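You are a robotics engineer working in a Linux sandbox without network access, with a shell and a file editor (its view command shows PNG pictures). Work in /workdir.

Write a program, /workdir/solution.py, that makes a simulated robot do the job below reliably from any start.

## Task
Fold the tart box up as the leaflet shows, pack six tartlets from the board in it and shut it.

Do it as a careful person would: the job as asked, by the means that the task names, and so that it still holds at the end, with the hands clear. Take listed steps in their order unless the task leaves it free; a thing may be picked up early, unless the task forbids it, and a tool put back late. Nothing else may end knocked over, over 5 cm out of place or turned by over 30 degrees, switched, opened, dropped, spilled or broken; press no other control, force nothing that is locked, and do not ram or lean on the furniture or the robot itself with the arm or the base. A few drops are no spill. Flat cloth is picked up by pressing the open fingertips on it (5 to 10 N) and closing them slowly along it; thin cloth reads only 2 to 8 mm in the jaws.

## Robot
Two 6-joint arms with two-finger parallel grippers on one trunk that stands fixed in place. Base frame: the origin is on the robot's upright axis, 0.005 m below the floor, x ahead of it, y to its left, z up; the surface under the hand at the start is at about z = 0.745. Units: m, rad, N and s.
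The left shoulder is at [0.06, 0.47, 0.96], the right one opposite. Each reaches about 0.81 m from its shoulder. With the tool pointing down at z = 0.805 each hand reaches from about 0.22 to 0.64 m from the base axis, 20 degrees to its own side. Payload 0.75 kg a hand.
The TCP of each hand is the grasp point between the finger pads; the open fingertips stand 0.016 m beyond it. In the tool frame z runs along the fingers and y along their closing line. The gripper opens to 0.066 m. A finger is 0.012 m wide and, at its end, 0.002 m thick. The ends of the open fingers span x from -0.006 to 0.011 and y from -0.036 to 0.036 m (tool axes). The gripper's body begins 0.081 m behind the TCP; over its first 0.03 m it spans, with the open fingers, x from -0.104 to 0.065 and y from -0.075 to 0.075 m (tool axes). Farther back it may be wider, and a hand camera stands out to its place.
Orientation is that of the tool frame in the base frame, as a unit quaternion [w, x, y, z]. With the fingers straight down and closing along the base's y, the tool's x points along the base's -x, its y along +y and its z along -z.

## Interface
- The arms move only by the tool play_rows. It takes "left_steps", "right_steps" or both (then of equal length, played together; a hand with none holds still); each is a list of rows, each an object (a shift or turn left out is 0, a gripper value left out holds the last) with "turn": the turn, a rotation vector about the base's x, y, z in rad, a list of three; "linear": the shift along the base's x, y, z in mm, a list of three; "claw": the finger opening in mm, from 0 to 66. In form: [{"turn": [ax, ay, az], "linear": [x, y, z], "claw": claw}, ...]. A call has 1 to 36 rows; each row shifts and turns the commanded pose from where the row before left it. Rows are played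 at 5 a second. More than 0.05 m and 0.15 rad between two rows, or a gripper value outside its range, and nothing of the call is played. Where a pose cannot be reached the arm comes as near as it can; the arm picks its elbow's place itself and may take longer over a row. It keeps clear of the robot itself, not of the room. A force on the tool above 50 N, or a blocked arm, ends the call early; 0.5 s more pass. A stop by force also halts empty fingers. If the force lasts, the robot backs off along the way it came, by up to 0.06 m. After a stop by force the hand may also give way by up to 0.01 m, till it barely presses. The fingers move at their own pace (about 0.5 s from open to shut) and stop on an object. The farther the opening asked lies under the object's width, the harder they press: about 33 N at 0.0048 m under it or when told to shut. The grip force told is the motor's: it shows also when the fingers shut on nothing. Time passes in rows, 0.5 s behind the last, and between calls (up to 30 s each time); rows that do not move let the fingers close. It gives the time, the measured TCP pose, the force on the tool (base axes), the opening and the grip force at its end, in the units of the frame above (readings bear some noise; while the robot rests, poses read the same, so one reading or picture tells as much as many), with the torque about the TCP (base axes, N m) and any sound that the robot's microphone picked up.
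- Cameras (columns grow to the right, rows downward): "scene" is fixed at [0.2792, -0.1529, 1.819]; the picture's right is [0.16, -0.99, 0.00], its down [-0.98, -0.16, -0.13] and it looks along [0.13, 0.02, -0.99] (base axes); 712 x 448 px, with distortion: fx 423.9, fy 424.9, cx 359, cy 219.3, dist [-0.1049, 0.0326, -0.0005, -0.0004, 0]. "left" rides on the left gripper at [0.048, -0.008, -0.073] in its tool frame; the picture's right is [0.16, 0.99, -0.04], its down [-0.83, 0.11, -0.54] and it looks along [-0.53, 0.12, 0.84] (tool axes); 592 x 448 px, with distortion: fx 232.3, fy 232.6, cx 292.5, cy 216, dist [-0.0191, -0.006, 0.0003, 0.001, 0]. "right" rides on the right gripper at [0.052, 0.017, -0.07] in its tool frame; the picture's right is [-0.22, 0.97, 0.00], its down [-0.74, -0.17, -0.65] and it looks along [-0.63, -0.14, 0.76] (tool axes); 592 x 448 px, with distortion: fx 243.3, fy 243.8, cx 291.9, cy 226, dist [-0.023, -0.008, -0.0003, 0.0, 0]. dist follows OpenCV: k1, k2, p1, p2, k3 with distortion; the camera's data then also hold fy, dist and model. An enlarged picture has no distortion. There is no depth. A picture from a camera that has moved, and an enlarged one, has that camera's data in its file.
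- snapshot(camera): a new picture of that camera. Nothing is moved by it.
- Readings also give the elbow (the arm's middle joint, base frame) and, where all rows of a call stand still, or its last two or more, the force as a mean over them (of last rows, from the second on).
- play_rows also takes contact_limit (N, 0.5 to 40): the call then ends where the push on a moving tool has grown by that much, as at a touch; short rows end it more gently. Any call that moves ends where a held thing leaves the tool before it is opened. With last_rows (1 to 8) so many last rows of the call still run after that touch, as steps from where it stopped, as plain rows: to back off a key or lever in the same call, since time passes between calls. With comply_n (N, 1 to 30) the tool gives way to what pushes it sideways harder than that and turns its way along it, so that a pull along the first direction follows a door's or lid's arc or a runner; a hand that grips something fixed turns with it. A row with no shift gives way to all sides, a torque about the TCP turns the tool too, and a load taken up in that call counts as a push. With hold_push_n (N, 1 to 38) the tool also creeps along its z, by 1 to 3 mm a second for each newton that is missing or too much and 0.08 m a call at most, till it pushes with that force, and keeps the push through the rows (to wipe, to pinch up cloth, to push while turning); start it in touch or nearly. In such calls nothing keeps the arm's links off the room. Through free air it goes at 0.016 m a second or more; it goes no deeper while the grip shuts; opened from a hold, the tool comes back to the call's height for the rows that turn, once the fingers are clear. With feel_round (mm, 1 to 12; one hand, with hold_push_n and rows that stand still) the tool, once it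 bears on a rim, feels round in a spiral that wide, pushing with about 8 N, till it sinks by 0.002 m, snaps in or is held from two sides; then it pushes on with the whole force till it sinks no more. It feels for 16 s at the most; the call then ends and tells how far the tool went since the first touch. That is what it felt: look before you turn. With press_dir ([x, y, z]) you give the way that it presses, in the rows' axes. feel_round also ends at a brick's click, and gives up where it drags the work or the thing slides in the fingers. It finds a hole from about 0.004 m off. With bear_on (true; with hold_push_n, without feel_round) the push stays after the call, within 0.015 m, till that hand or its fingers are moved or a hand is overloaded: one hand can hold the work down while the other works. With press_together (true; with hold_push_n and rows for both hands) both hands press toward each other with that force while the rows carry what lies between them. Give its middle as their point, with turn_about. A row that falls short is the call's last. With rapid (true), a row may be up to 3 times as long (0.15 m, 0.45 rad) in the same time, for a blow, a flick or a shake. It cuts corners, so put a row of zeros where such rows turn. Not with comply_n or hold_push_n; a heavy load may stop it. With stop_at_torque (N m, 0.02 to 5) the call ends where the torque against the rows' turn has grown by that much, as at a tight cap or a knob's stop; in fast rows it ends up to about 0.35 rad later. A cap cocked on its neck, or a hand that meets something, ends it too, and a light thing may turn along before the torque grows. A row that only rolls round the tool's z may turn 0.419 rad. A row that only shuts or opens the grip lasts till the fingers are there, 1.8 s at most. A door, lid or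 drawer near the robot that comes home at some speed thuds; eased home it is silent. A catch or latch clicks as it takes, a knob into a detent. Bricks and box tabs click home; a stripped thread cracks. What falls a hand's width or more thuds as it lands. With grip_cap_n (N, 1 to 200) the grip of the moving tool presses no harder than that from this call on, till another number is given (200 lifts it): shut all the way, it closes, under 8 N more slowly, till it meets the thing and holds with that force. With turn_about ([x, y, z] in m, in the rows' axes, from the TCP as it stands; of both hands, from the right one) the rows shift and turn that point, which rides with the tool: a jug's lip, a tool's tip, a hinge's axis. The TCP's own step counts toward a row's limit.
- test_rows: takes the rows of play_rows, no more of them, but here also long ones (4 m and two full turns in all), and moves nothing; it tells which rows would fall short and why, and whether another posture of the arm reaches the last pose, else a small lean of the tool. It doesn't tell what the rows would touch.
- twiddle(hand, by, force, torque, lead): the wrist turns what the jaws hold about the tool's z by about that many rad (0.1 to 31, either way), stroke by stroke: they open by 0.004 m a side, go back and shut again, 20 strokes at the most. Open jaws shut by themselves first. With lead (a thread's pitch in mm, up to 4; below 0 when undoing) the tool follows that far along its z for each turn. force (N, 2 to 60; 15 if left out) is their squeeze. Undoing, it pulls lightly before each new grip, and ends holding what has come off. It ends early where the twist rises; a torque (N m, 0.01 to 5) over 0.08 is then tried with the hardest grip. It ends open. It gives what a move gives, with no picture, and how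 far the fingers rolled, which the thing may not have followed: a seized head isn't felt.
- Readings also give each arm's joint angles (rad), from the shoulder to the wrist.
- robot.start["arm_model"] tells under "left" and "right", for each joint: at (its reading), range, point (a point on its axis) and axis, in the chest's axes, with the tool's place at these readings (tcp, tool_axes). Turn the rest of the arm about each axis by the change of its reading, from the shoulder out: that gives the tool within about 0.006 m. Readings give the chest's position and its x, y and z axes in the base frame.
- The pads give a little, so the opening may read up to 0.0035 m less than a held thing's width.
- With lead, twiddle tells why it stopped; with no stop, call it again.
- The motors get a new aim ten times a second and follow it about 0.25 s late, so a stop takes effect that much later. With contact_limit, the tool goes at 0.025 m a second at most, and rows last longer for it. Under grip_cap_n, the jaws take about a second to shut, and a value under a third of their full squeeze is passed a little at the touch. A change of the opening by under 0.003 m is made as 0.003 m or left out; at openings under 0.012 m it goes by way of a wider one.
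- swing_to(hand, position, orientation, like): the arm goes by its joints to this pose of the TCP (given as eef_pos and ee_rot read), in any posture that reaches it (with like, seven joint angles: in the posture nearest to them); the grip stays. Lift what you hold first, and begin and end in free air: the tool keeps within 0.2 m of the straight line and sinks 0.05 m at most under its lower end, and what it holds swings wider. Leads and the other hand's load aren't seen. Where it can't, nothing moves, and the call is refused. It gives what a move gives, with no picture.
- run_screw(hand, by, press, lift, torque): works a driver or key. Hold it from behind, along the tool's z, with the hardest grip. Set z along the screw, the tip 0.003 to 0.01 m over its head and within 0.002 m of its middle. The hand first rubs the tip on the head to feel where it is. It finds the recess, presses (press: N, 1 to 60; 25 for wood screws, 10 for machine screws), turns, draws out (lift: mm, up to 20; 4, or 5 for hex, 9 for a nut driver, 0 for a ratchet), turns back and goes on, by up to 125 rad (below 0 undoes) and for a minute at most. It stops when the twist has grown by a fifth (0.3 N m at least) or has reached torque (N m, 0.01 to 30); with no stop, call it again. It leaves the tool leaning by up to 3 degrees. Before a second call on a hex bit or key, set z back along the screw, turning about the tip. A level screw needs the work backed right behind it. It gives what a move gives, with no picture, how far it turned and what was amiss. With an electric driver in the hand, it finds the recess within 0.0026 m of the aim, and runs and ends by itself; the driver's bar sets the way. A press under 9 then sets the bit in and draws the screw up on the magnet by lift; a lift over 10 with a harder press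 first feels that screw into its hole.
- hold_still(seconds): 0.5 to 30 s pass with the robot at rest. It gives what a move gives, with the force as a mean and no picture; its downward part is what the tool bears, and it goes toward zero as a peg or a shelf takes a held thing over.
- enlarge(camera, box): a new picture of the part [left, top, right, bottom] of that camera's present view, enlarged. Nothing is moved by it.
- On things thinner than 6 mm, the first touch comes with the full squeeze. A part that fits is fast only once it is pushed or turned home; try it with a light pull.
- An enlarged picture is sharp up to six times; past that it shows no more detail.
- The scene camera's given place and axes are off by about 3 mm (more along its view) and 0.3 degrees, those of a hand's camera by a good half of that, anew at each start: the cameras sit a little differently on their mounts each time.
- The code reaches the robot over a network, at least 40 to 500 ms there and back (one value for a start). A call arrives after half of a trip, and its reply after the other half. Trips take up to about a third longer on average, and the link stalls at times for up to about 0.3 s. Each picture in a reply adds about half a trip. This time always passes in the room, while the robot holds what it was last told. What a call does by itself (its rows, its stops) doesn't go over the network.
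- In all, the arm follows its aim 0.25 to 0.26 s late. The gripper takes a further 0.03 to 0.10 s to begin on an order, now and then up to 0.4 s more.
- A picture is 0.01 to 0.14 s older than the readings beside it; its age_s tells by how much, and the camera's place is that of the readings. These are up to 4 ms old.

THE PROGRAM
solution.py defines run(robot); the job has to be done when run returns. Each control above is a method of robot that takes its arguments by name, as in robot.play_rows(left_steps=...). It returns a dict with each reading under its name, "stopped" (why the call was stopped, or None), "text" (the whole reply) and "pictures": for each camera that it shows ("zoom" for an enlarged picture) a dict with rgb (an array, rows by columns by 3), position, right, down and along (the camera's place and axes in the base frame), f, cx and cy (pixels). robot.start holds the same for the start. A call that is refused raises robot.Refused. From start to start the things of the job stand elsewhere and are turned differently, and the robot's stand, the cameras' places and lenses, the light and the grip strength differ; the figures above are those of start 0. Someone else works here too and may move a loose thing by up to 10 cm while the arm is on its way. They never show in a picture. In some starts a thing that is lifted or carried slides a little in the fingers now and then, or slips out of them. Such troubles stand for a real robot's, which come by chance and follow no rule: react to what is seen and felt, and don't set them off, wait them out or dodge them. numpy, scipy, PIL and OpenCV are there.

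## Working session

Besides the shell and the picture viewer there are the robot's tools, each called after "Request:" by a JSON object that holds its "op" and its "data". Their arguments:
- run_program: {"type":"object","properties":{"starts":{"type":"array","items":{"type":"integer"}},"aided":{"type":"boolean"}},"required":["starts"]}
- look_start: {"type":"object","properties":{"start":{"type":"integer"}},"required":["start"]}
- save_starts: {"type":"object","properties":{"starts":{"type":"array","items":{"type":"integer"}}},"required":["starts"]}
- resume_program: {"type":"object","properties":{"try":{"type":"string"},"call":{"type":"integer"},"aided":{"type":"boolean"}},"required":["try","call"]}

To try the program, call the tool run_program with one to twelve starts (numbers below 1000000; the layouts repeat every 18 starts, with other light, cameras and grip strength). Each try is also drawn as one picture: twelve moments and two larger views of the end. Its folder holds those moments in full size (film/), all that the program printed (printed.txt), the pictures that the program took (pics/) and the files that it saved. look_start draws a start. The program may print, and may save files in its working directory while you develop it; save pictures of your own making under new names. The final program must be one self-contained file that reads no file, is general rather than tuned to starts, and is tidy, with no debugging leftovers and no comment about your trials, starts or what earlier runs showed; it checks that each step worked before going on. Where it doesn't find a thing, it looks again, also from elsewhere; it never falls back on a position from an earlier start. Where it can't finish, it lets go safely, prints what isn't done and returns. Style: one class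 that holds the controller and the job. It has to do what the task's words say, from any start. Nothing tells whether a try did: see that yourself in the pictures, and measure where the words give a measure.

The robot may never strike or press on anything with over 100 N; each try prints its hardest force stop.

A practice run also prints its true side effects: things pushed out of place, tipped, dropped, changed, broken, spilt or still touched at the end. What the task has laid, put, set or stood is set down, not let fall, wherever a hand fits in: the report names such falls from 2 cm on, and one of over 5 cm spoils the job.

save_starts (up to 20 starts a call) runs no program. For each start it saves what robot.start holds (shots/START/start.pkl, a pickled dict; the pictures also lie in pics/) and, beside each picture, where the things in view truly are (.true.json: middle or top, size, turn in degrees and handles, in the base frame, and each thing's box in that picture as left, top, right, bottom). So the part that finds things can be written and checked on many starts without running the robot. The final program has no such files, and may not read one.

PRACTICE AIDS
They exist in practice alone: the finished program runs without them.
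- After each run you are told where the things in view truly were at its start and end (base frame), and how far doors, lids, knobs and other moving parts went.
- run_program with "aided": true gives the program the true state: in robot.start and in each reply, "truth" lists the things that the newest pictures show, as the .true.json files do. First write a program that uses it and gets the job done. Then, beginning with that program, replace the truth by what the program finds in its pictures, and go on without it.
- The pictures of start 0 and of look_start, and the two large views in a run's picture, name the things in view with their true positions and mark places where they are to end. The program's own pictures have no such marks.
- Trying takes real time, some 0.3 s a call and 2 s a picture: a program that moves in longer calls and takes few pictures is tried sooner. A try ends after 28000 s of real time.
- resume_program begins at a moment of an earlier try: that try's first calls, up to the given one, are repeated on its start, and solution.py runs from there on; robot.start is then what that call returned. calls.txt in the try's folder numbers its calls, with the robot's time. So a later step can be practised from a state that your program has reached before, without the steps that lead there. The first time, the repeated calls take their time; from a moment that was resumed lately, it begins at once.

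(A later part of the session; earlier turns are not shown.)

```bash
cd /workdir && wc -l src/* dev/*.py | tail -60 && cat mk.sh o.sh fl.sh
```

```text
   158 src/a_head.py
   126 src/b_vis.py
   326 src/c_ctl.py
   154 src/d_see.py
    75 src/e_plan.py
   152 src/f_flap.py
   158 src/g_front.py
    78 src/h_back.py
   147 src/i_pack.py
    72 src/j_shut.py
    36 dev/dry.py
    15 dev/e1.py
    23 dev/e2.py
    24 dev/e3.py
    21 dev/e4.py
    11 dev/e5.py
    13 dev/e6.py
    49 dev/f1.py
    88 dev/harness.py
    12 dev/lay.py
    89 dev/lib0.py
    16 dev/lib1.py
    71 dev/lib2.py
    14 dev/maps.py
     8 dev/off.py
    16 dev/ov.py
    18 dev/plan_plot.py
     8 dev/sub.py
     7 dev/sv.py
    28 dev/sysid.py
    21 dev/t_cal.py
    12 dev/t_map.py
    26 dev/t_ring.py
    17 dev/t_tart.py
    55 dev/vis0.py
     9 dev/x1.py
     3 dev/x2.py
    26 dev/x3.py
     3 dev/x4.py
     3 dev/x5.py
  2188 total
#!/bin/bash
# usage: mk.sh exp.py [run-number mark]   (dev build; with run+mark embeds the saved state for resume_program)
cd /workdir; cat src/[a-w]_*.py dev/harness.py $1 > solution.py
if [ -n "$2" ]; then python3 - <<P >> solution.py
import zlib,glob,pickle,sys
d=sorted(glob.glob('runs/$2*'))[0]; b=open(d+'/state_$3.pkl','rb').read(); print('STATE=%r'%b); print(d,pickle.loads(zlib.decompress(b))['n'],file=sys.stderr)
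P
fi
python3 -m py_compile solution.py
#!/bin/bash
# o.sh run [tail-lines]
for d in /workdir/runs/$1*; do echo "# $d"; sed 's/ z([^)]*) y([^)]*)//; s/; the commanded pose is now the measured one//' $d/out.txt | tail -n ${2:-200} | cut -c1-${3:-190}; done
#!/bin/bash
# fl.sh run from to : compact log between two patterns
for d in /workdir/runs/$1*; do echo "# ${d##*/}"; sed -n "/$2/,/$3/p" $d/out.txt | grep -v 'left the tool' | sed 's/_front_wall//; s/_inner_wall//; s/_tabs_home//; s/_far_ear//; s/)([^)]*) F/) F/; s/ z([^)]*) y([^)]*)//' | cut -c1-${4:-150}; done
```

```bash
cd /workdir && cat src/a_head.py src/c_ctl.py
```

```text
"""Fold the tart box, pack six tartlets in it and shut it."""
import re

import cv2
import numpy as np
from scipy.spatial.transform import Rotation


def vec(*values):
    return np.array(values, float)


def unit(v):
    v = np.asarray(v, float)
    return v / (np.linalg.norm(v, axis=-1, keepdims=True) + 1e-12)


def sin(degrees):
    return np.sin(np.radians(degrees))


def cos(degrees):
    return np.cos(np.radians(degrees))


def bearing(v):
    return np.degrees(np.arctan2(v[1], v[0]))


def turn(rotation_vector):
    return cv2.Rodrigues(np.asarray(rotation_vector, float))[0]


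def about(axis, degrees):
    return turn(np.radians(degrees) * np.asarray(axis, float))


def rotvec(matrix):
    return Rotation.from_matrix(matrix).as_rotvec()


def tool_axes(along, closing):
    """The tool's orientation from the way its fingers point and the line they close on."""
    z = unit(along)
    y = unit(closing - z * (closing @ z))
    return np.c_[np.cross(y, z), y, z]


X, Y, Z = np.eye(3)
HANDS = ("left", "right")

# The arms. All lengths in this program are in mm.
SHOULDER = {"left": vec(60, 470, 960), "right": vec(60, -470, 960)}
JOINT_SIGN = {"left": vec(-1, 1, 1, -1, 1, -1), "right": np.ones(6)}
UPPER_ARM, FOREARM, HAND, ELBOW_CRANK = 305.85, 300.0, 199.8, 0.196
JOINT_LOW = vec(-3.054, -1.815, 0.26, -3.054, 0.26, -3.054)      # elbow and wrist stay short of straight
JOINT_HIGH = vec(3.054, 1.22, 3.106, 3.054, 2.199, 3.054)
JOINT_STICTION = vec(3.8, 12.5, 8.5, 3, 2.5, 5) / 1000          # rad
JOINT_STIFFNESS = vec(90, 235, 220, 70, 130, 25) * 1000         # N mm / rad


def forward(hand, q):
    """The TCP's place and axes, and the Jacobian of its place and turn."""
    swivel = turn(Z * q[0])
    elbow = SHOULDER[hand] + swivel @ turn(Y * (q[1] + ELBOW_CRANK)) @ Z * UPPER_ARM
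    forearm = swivel @ turn(Y * (q[1] + q[2])) @ turn(Z * q[3])
    wrist = elbow + forearm[:, 2] * FOREARM
    axes = forearm @ turn(Y * q[4]) @ turn(Z * q[5])
    tcp = wrist + axes[:, 2] * HAND
    spins = np.array([Z, swivel[:, 1], swivel[:, 1], forearm[:, 2], forearm[:, 1], axes[:, 2]])
    pivots = np.array([SHOULDER[hand], SHOULDER[hand], elbow, wrist, wrist, wrist])
    return tcp, axes, spins, pivots


def inverse(hand, tcp, axes):
    """The joint angles for a TCP pose, or None beyond the arm's length."""
    wrist = tcp - axes[:, 2] * HAND - SHOULDER[hand]
    c = (wrist @ wrist - UPPER_ARM ** 2 - FOREARM ** 2) / (2 * UPPER_ARM * FOREARM)
    if abs(c) > 1:
        return None
    bend = np.arccos(c)
    swivel = np.arctan2(wrist[1], wrist[0])
    lift = np.arctan2(np.hypot(*wrist[:2]), wrist[2]) - np.arctan2(FOREARM * np.sin(bend), UPPER_ARM + FOREARM * c)
    m = (turn(Z * swivel) @ turn(Y * (lift + bend))).T @ axes
    return vec(swivel, lift - ELBOW_CRANK, bend + ELBOW_CRANK, np.arctan2(m[1, 2], m[0, 2]),
               np.arccos(np.clip(m[2, 2], -1, 1)), np.arctan2(m[2, 1], -m[2, 0]))


# The blank, laid flat: x runs across it, y from the front wall to the lid, and the origin is under the
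# middle of the base. Each panel: its parent, the way out over its crease, the crease's distance, its corners.
CARD = 3.2


def strip(near_half, near, far_half, far):
    return [(-near_half, near), (near_half, near), (far_half, far), (-far_half, far)]


PANELS = {
    "base": (None, Y, 0, strip(96.5, -86.5, 96.5, 86.5)),
    "front wall": ("base", -Y, 86.5, strip(98.1, -86.5, 98.1, -133.5)),
    "wall top": ("front wall", -Y, 133.5, strip(93.8, -133.5, 93.5, -140.5)),
    "inner wall": ("wall top", -Y, 140.5, strip(93.5, -140.5, 90.8, -185.3)),
    "back wall": ("base", Y, 86.5, strip(96.6, 86.5, 96.6, 134.3)),
    "lid": ("back wall", Y, 134.3, strip(92.7, 134.3, 92.7, 297)),
    "lid flap": ("lid", Y, 297, strip(87.6, 297, 75.3, 336)),
}
SIDES = {-1: "left", 1: "right"}
for _sign, _side in SIDES.items():
    for _name, _parent, _out, _crease, _corners in (
            ("side", "base", X * _sign, 96.5, [(96.5, -83.5), (143.7, -83.5), (143.7, 83.5), (96.5, 83.5)]),
            ("front ear", _side + " side", -Y, 83.3, [(100.3, -83.3), (100.3, -143), (131.4, -143), (141.7, -123.2), (141.7, -83.3)]),
            ("back ear", _side + " side", Y, 83.3, [(100.3, 83.3), (100.3, 138), (131.5, 138), (141.7, 117.8), (141.7, 83.3)]),
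            ("tab", "inner wall", -Y, 185.3, [(35.5, -185.3), (38, -188.3), (68.5, -188.3), (71, -185.3)]),
            ("lid wing", "lid", X * _sign, 92.7, [(92.7, 138), (107, 146.7), (115, 155), (123.3, 167.5), (131.3, 183.5),
                                                 (131.3, 275), (92.7, 290.5)])):
        PANELS[_side + " " + _name] = (_parent, _out, _crease, [(x * _sign, y) for x, y in _corners])
LID_CREASE = vec(0, 86.5, 49.4)       # when the back wall is up
SIDE_WALLS = ("left side", "right side")
FRONT_STEPS = SIDE_WALLS + ("left front ear", "right front ear", "front")
CREASES = [name for name in PANELS if name != "base" and not name.endswith("tab")]


def rest_angle(folded):
    """What is left of a fold when the card has sprung back."""
    return 0.63 * (folded - 12)


def panel_frames(angles):
    """For each panel, the turn and shift that take it from the flat blank to the box with these crease angles."""
    frames = {"base": (np.eye(3), np.zeros(3))}
    for name, (parent, out, crease, _) in list(PANELS.items())[1:]:
        axes, shift = frames[parent]
        if angles.get(name):
            fold, pivot = about(vec(out[1], -out[0], 0), angles[name]), out * crease + Z * CARD / 2
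            axes, shift = axes @ fold, shift + axes @ (pivot - fold @ pivot)
        frames[name] = axes, shift
    return frames


def panel_edges(corners):
    """Start, end and outward normal of each edge of a convex panel, halfway through the card."""
    start = np.c_[corners, np.full(len(corners), CARD / 2)]
    end = np.roll(start, -1, 0)
    out = unit(np.cross(end - start, Z))
    return start, end, out * np.sign(((start - start.mean(0)) * out).sum(1))[:, None]


def rim_points(spacing=4.0):
    """Points along all panels' edges: panel number, place and outward normal."""
    found = []
    for number, panel in enumerate(PANELS.values()):
        for a, b, out in zip(*panel_edges(panel[3])):
            count = int(np.linalg.norm(b - a) / spacing) - 1
            found += [(number, a + (b - a) * (k + 1) / (count + 1), out) for k in range(count)]
    return [np.array(column) for column in zip(*found)]


RIM_PANEL, RIM_POINT, RIM_OUT = rim_points()


class Trouble(Exception):
    """A step did not go as it should."""


def gravity_sag(hand, q):
    """How far each joint gives under the arm's weight."""
    _, axes, spins, pivots = forward(hand, q)
    links = (unit(pivots[2] - pivots[1]), unit(pivots[3] - pivots[2]), axes[:, 2])
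    gives = (vec(0, 13, 0, 0, 0, 0), vec(0, 9, 10, 0, 0, 0), vec(0, 3, 3, 6, 6, 0))
    return (sum(spins @ np.cross(link, -Z) * give for link, give in zip(links, gives)) + vec(0, 0, 3, 0, 2, 0)) / 1000


def waypoint(at, axes, claw, finger=0, gap=None, push=(0, 0, 0), speed=20.0):
    """A fingertip (finger -1 or 1, 0 for midway) at a place, pushing with a force, reached at `speed` mm a row."""
    tip = vec(3, finger * ((claw if gap is None else gap) / 2 + 1), 16)
    return dict(tcp=at - axes @ tip, axes=axes, tip=tip, claw=float(claw), push=np.asarray(push, float), speed=speed)


def backed(point, by, claw):
    return dict(point, tcp=point["tcp"] - point["axes"][:, 2] * by, claw=claw, push=np.zeros(3), speed=20.0)


def shifted(point, by, **changes):
    return dict(point, tcp=point["tcp"] + by, **changes)


def taking(point, opening):
    """The way in to pinch something at a waypoint."""
    return [backed(point, 50, opening), backed(point, 0, opening)] + [backed(point, 0, 0)] * 4


def leaving(point):
    """The way to ease a pinch and draw back."""
    return [backed(point, 0, claw) for claw in (0, 8, 14, 24, 24)] + [backed(point, 45, 24)]


def pinching(way, opening):
    return taking(way[0], opening) + way + leaving(way[-1])


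BOARD, TARTLET_HEIGHT, TARTLET_RADIUS, FILLING_RADIUS = 12.0, 22.0, 25.0, 19.8
TARTLET_GRIP = 44.0     # the opening at which the fingers hold a tartlet without denting it
CARRY_HEIGHT = 64.0     # of a tartlet's foot, which just clears the walls
SEATS = np.array([(x, y, CARD) for x in (0, 56, -56) for y in (-31, 33)])
PLINTH_EDGE, PLINTH_TOP = 181.0, 875.0
BEYOND_REACH = 1000.0
HARDEST_PUSH = 41.0     # N, as the motors feel it
HAND_HULL = np.array([(x, y, z) for x, half, z in ((3, 36, 16), (-25, 70, -75), (25, 70, -75), (-25, 70, -115), (25, 70, -115),
                                                   (-115, 25, -100), (-115, 25, -145), (50, 25, -70), (-30, 35, -200), (30, 35, -200))
                      for y in (-half, half)], float)
HAND_BALLS = np.array([(3, 0, 0, 20), (0, -25, -45, 35), (0, 25, -45, 35), (0, -55, -95, 32), (0, 0, -95, 35), (0, 55, -95, 32),
                       (-85, 0, -122, 38), (57, 0, -78, 28), (0, 0, -150, 48), (0, 0, -200, 48)], float)
PARKED = {"left": vec(240, 660, 980), "right": vec(260, -520, 980)}
LANE = (300.0, 410.0)
ARM_ERRORS = vec(*[2.5] * 6, 8, 8, 8, 1.5, 1.5, 1.5, 0.2, 0.2, 0.2)
CELL = 4.0
GRID = np.dstack(np.meshgrid(np.arange(60, 900, CELL), np.arange(-600, 1000, CELL), indexing="ij"))


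def on_grid(image, places):
    cells = np.clip(np.round((places[..., :2] - GRID[0, 0]) / CELL).astype(int), 0, np.array(image.shape[:2]) - 1)
    return image[cells[..., 0], cells[..., 1]]


def depth_in(mask):
    return CELL * cv2.distanceTransform(mask.astype(np.uint8), cv2.DIST_L2, 5)


def on_boxes(boxes, x, y):
    """Where a point of the box lies on the table, for each of several places of the box."""
    c, s = cos(boxes[:, 2]), sin(boxes[:, 2])
    return boxes[:, :2] + np.c_[x * c - y * s, x * s + y * c]


def finger_room(point, posts):
    """How far the fingers are from upright posts (x, y, top, radius)."""
    skin = np.array([(3 + (5.5 + 0.39 * up) * across, side * (point["claw"] / 2 + 2 + 0.36 * up), 16 - up)
                     for up in (0, 7, 14, 26, 38, 50) for across in (-1, 0, 1) for side in (-1, 1)])
    away = (point["tcp"] + skin @ point["axes"].T)[:, None] - posts[:, :3]
    return np.maximum(np.linalg.norm(away[..., :2], axis=2) - posts[:, 3], away[..., 2]).min()


def hand_balls(way):
    return np.array([point["tcp"] + HAND_BALLS[:, :3] @ point["axes"].T for point in way])


def room_between(left, right):
    return (np.linalg.norm(left[:, None, :, None] - right[None, :, None], axis=-1) - HAND_BALLS[:, 3:] - HAND_BALLS[:, 3]).min()


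class TartBoxJob:
    def __init__(self, robot):
        self.robot = robot
        self.reading = robot.start
        self.errors = {hand: np.zeros(15) for hand in HANDS}    # joint zeros, base shift, camera shift and turn
        self.commanded = {hand: self.read_pose(hand) for hand in HANDS}
        self.wanted = {hand: self.pose(hand) for hand in HANDS}
        self.claw = {hand: None for hand in HANDS}
        self.push = {hand: np.zeros(3) for hand in HANDS}
        self.lead = {hand: np.outer((1, -1), JOINT_STICTION) for hand in HANDS}    # of the command, going up and down
        self.heading = {hand: np.zeros(6) for hand in HANDS}
        self.clicks = 0
        self.table = 745.0
        self.box = np.zeros(3)                                  # x, y, yaw
        self.angles = dict.fromkeys(CREASES, 0.0)
        self.heights = np.zeros(GRID.shape[:2])                 # of what else stands on the table
        self.filled = np.zeros(len(SEATS), bool)

    # ---- Arms

    def call(self, control, **arguments):
        reply = getattr(self.robot, control)(**arguments)
        if "left_eef_pos" in reply:
            self.reading = reply
            self.clicks += "".join(re.findall("heard.*", reply["text"])).count("click")
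        return reply

    def read_pose(self, hand):
        w, x, y, z = self.reading[hand + "_ee_rot"]
        return np.array(self.reading[hand + "_eef_pos"]) * 1000, Rotation.from_quat([x, y, z, w]).as_matrix()

    def motors(self, hand):
        coarse = np.delete(self.reading[hand + "_joint angles"], 2) * JOINT_SIGN[hand]
        fine = inverse(hand, *self.read_pose(hand))
        return fine if fine is not None and abs(fine - coarse).max() < 0.02 else coarse

    def pose(self, hand, motors=None, errors=None):
        """Where the TCP truly is."""
        errors = self.errors[hand] if errors is None else errors
        tcp, axes = forward(hand, (self.motors(hand) if motors is None else motors) + np.radians(errors[:6]))[:2]
        return tcp + errors[6:9], axes

    def gap(self, hand):
        return float(np.clip(self.reading[hand + "_finger_gap"] * 1000, 0, 66))

    def joints(self, hand, tcp, axes, margin=0.0):
        """The motor angles that truly give this pose, or None where the arm can't take it."""
        q = inverse(hand, tcp - self.errors[hand][6:9], axes)
        if q is None:
            return None
        q = q - np.radians(self.errors[hand][:6])
        return q if (q > JOINT_LOW + margin).all() and (q < JOINT_HIGH - margin).all() else None

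    def shortfall(self, hand, point, margin=0.0):
        """How much too near the plinth or the things on the table the hand comes at a waypoint."""
        q = self.joints(hand, point["tcp"], point["axes"], margin)
        if q is None:
            return BEYOND_REACH
        tcp, axes = self.command(hand, q, point["push"])
        hull = point["tcp"] + HAND_HULL @ point["axes"].T
        both = np.r_[hull, tcp + HAND_HULL @ axes.T]
        plinth = np.minimum(PLINTH_EDGE + 40 * margin - both[:, 0], PLINTH_TOP - both[:, 2])
        things = self.table + 5 + 60 * margin + on_grid(self.heights, hull[2:]) - hull[2:, 2]
        return max(plinth.max(), things.max() / 3, 0.0)

    def can_reach(self, hand, point, margin=0.15):
        return not self.shortfall(hand, point, margin)

    def effort(self, hand, way):
        """How awkward a way is: out of reach, near the arm's limits, much leaning, or much turning of the wrist."""
        shortfall = max(self.shortfall(hand, point) for point in way)
        if shortfall == BEYOND_REACH:
            return 20 * BEYOND_REACH
        swings = abs(np.diff([self.motors(hand)] + [self.joints(hand, point["tcp"], point["axes"]) for point in way], axis=0))
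        if (swings[1:] > 1.5).any():
            return 10 * BEYOND_REACH
        tight = not all(self.can_reach(hand, point) for point in way)
        lean = sum(np.hypot(*point["axes"][:2, 2]) for point in (way[0], way[-1]))
        return 100 * bool(shortfall) + 20 * (shortfall + tight + lean) + 3 * swings[0].max()

    def best_ways(self, keep_clear=(), **choices):
        """Of several ways for one hand or both: those of least effort that keep the hands apart."""
        ways = [choices.get(hand) or [[dict(tcp=self.wanted[hand][0], axes=self.wanted[hand][1], push=self.push[hand])]] for hand in HANDS]
        cost = np.add.outer(*([self.effort(hand, way) for way in own] for hand, own in zip(HANDS, ways)))
        room = np.array([[room_between(left, right) for right in map(hand_balls, ways[1])]
                         for left in (hand_balls([*way, *keep_clear]) for way in ways[0])])
        best = np.unravel_index((cost + np.interp(room, (-100, 0, 25, 70), (3000, 110, 22, 0))).argmin(), cost.shape)
        if cost[best] > 100 or room[best] < 10: print("plan", round(cost[best]), round(room[best]))  # DEV
        chosen = [own[k] for hand, own, k in zip(HANDS, ways, best) if hand in choices]
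        return chosen if len(chosen) > 1 else chosen[0]

    def command(self, hand, q, push):
        """The pose to command so that the joints come to q, allowing for their sag, their friction and the push wanted."""
        lead = (self.lead[hand] * (1 + np.outer((1, -1), self.heading[hand]))).mean(0)
        if push.any():
            tcp, _, spins, pivots = forward(hand, q)
            levers, force = np.cross(spins, tcp - pivots), np.linalg.norm(push)
            friction = np.linalg.solve(np.c_[levers, spins], lead * JOINT_STIFFNESS)[:3] @ push / force
            lead = lead + levers @ push * np.clip((HARDEST_PUSH - friction) / force, 0.5, 1) / JOINT_STIFFNESS
        return forward(hand, np.clip(q - gravity_sag(hand, q) + lead, JOINT_LOW + 0.01, JOINT_HIGH - 0.03))[:2]

    def play(self, commands, options):
        """Play as many of the commands (for each hand: place, axes, opening) as one call takes. Returns the rest, and why it stopped."""
        rows, done = {hand + "_steps": [] for hand in commands[0]}, []
        for number, command in enumerate(commands):
            steps = {hand: (tcp - self.commanded[hand][0], rotvec(axes @ self.commanded[hand][1].T)) for hand, (tcp, axes, _) in command.items()}
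            count = int(max(max(np.linalg.norm(shift) / 49, np.linalg.norm(spin) / 0.148) for shift, spin in steps.values())) + 1
            if len(done) + count > 36:
                break
            for hand, (tcp, axes, claw) in command.items():
                row = {"linear": list(steps[hand][0] / count), "turn": list(steps[hand][1] / count)}
                rows[hand + "_steps"] += [row if claw in (None, self.claw[hand]) else dict(row, claw=claw)] + [row] * (count - 1)
                self.commanded[hand], self.claw[hand] = (tcp, axes), claw
            done += [number] * count
        reply = self.call("play_rows", **rows, **options)
        why = "an arm fell short" if "out of reach" in reply["text"] else reply["stopped"]
        if not why:
            return commands[done[-1] + 1:], None
        for hand in commands[0]:
            self.wake(hand)
        row = re.search(r"stopped in row (\d+)", reply["text"])
        return commands[done[:int(row[1]) if row else None][-1]:], why

    def path(self, hand, way):
        """Joint angles, opening and push, row by row. A waypoint with no speed is reached by the joints' own way."""
        (tcp, axes), push = self.wanted[hand], self.push[hand]
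        q = self.joints(hand, tcp, axes)
        steps = [(self.motors(hand) if q is None else q, self.claw[hand], push)]
        for point in way:
            begin, q0 = tcp + axes @ point["tip"], steps[-1][0]
            shift, spin = point["tcp"] + point["axes"] @ point["tip"] - begin, rotvec(point["axes"] @ axes.T)
            q1 = self.joints(hand, point["tcp"], point["axes"])
            if q1 is None:
                raise Trouble(f"the {hand} arm can't reach there")
            if point["speed"]:
                count = int(max(np.linalg.norm(shift) / point["speed"], np.linalg.norm(spin) / 0.1)) + 1
            else:
                count = int(max(np.linalg.norm(shift) / 40, np.linalg.norm(spin) / 0.13, abs(q1 - q0).max() / 0.18)) + 1
            eased = point is way[-1] and np.linalg.norm(shift) > 8 * count
            for part in np.r_[1:count, [count - 0.4, count - 0.1] if eased else [], count] / count:
                now = turn(spin * part) @ axes
                q = self.joints(hand, begin + shift * part - now @ point["tip"], now) if point["speed"] else q0 + (q1 - q0) * part
                if q is None or abs(q - steps[-1][0]).max() > 1:
                    raise Trouble(f"the {hand} arm can't follow that way")
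                steps.append((q, point["claw"], push + (point["push"] - push) * part))
            tcp, axes, push = point["tcp"], point["axes"], point["push"]
        return steps

    def move(self, left=(), right=(), carrying=False, **options):
        """Take one hand or both through waypoints."""
        ways = {hand: list(way) for hand, way in zip(HANDS, (left, right)) if len(way)}
        paths = {hand: self.path(hand, way) for hand, way in ways.items()}
        tracks = {hand: [] for hand in ways}
        for hand, path in paths.items():
            if path[-1][1] != path[-2][1]:
                path.append(path[-1])
            # The fingers answer a row sooner than the arm does, so they are told a row later.
            for (q_before, claw, _), (q, _, push) in zip(path, path[1:]):
                self.heading[hand] = np.clip(self.heading[hand] + (q - q_before) / 0.002, -1, 1)
                tracks[hand].append((*self.command(hand, q, push), claw))
            last = ways[hand][-1]
            self.wanted[hand], self.push[hand] = (last["tcp"], last["axes"]), last["push"]
        commands = [{hand: track[min(k, len(track) - 1)] for hand, track in tracks.items()} for k in range(max(map(len, tracks.values())))]
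        stops = 0
        while commands:
            commands, why = self.play(commands, options)
            stops += bool(why)
            # Card that parts from a finger while it is being folded stops a call too; the fold then goes on.
            if why and (carrying or stops > 4 or "left the tool" not in why):
                for hand in ways:
                    self.wanted[hand], self.push[hand] = self.pose(hand), np.zeros(3)
                raise Trouble(why)

    def settle(self, hand, way, within=1.5, **options):
        """Move through free air, then nudge the joints that friction has left off their aim."""
        for _ in range(4):
            self.move(**{hand: way}, **options)
            off = self.joints(hand, *self.wanted[hand]) - self.motors(hand)
            heading, usual = self.heading[hand], np.outer((1, -1), JOINT_STICTION)
            learnt = np.array([heading == 1, heading == -1]) * off * np.where(off * heading > 0, 0.7, 0.4)
            self.lead[hand] = np.clip(self.lead[hand] + learnt, usual - 0.012, usual + 0.012)
            if np.linalg.norm(self.pose(hand)[0] - self.wanted[hand][0]) < within:
                return
            self.heading[hand], way = np.where(abs(off) > 0.001, np.sign(off), 0), way[-1:]

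    def here(self, hand):
        tcp, axes = self.wanted[hand]
        return waypoint(tcp + axes @ vec(3, 0, 16), axes, self.gap(hand) if self.claw[hand] is None else self.claw[hand])

    def aloft(self, hand, point):
        """The waypoint raised clear of the box, and drawn towards the shoulder as far as the arm needs it."""
        top = max(place_points(panel_frames(self.angles), RIM_PANEL, RIM_POINT)[:, 2].max(), 50) + 35
        tcp = point["tcp"] + Z * max(self.table + top - (point["tcp"] + HAND_HULL @ point["axes"].T)[:, 2].min(), 0)
        for back in range(0, 100, 8):
            nearer = tcp + unit((SHOULDER[hand] - tcp + HAND * point["axes"][:, 2]) * (1, 1, 0)) * back
            q = self.joints(hand, nearer, point["axes"])
            if q is not None and q[2] > JOINT_LOW[2] + 0.1:
                return dict(point, tcp=nearer, push=np.zeros(3), speed=0)
        return dict(point, speed=0)

    def route(self, hand, point):
        """The way to a waypoint over everything that lies on the table."""
        ends = [self.aloft(hand, self.here(hand)), self.aloft(hand, point)]
        first, last = (self.joints(hand, end["tcp"], end["axes"]) for end in ends)
        if first is None or last is None:
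            return [ends[1], dict(point, speed=0)]
        middle = [self.pose(hand, q) for q in np.linspace(first, last, int(abs(last - first).max() / 0.7) + 2)[1:-1]]
        return [ends[0], *(self.aloft(hand, dict(ends[1], tcp=tcp, axes=axes)) for tcp, axes in middle), ends[1], dict(point, speed=0)]

    def travel(self, hand, point):
        self.move(**{hand: self.route(hand, point) + [point]})

    def approach(self, hand, way, within=2.5):
        """Come to rest at the second waypoint of a way, by way of the first."""
        self.lead[hand] = np.outer((1, -1), JOINT_STICTION)
        self.settle(hand, self.route(hand, way[0]) + [dict(way[1], speed=20)], within, grip_cap_n=200)

    def follow(self, hand, way, within=2.5):
        self.approach(hand, way, within)
        self.move(**{hand: way[2:]})

    def park(self, *hands):
        self.move(**{hand: self.route(hand, waypoint(PARKED[hand], tool_axes(-Z, Y), 66)) for hand in hands})

    def wake(self, hand):
        """Make the arm's commanded pose a known one, which holds it where it is."""
        self.heading[hand], self.claw[hand] = np.zeros(6), None
        tcp, axes = self.commanded[hand] = self.command(hand, self.motors(hand), np.zeros(3))
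        x, y, z, w = Rotation.from_matrix(axes).as_quat()
        try:
            self.call("swing_to", hand=hand, position=list(tcp / 1000), orientation=[w, x, y, z], like=list(self.reading[hand + "_joint angles"]))
        except self.robot.Refused as e:
            print("REFUSED", e)  # DEV
            self.commanded[hand] = self.read_pose(hand)
```

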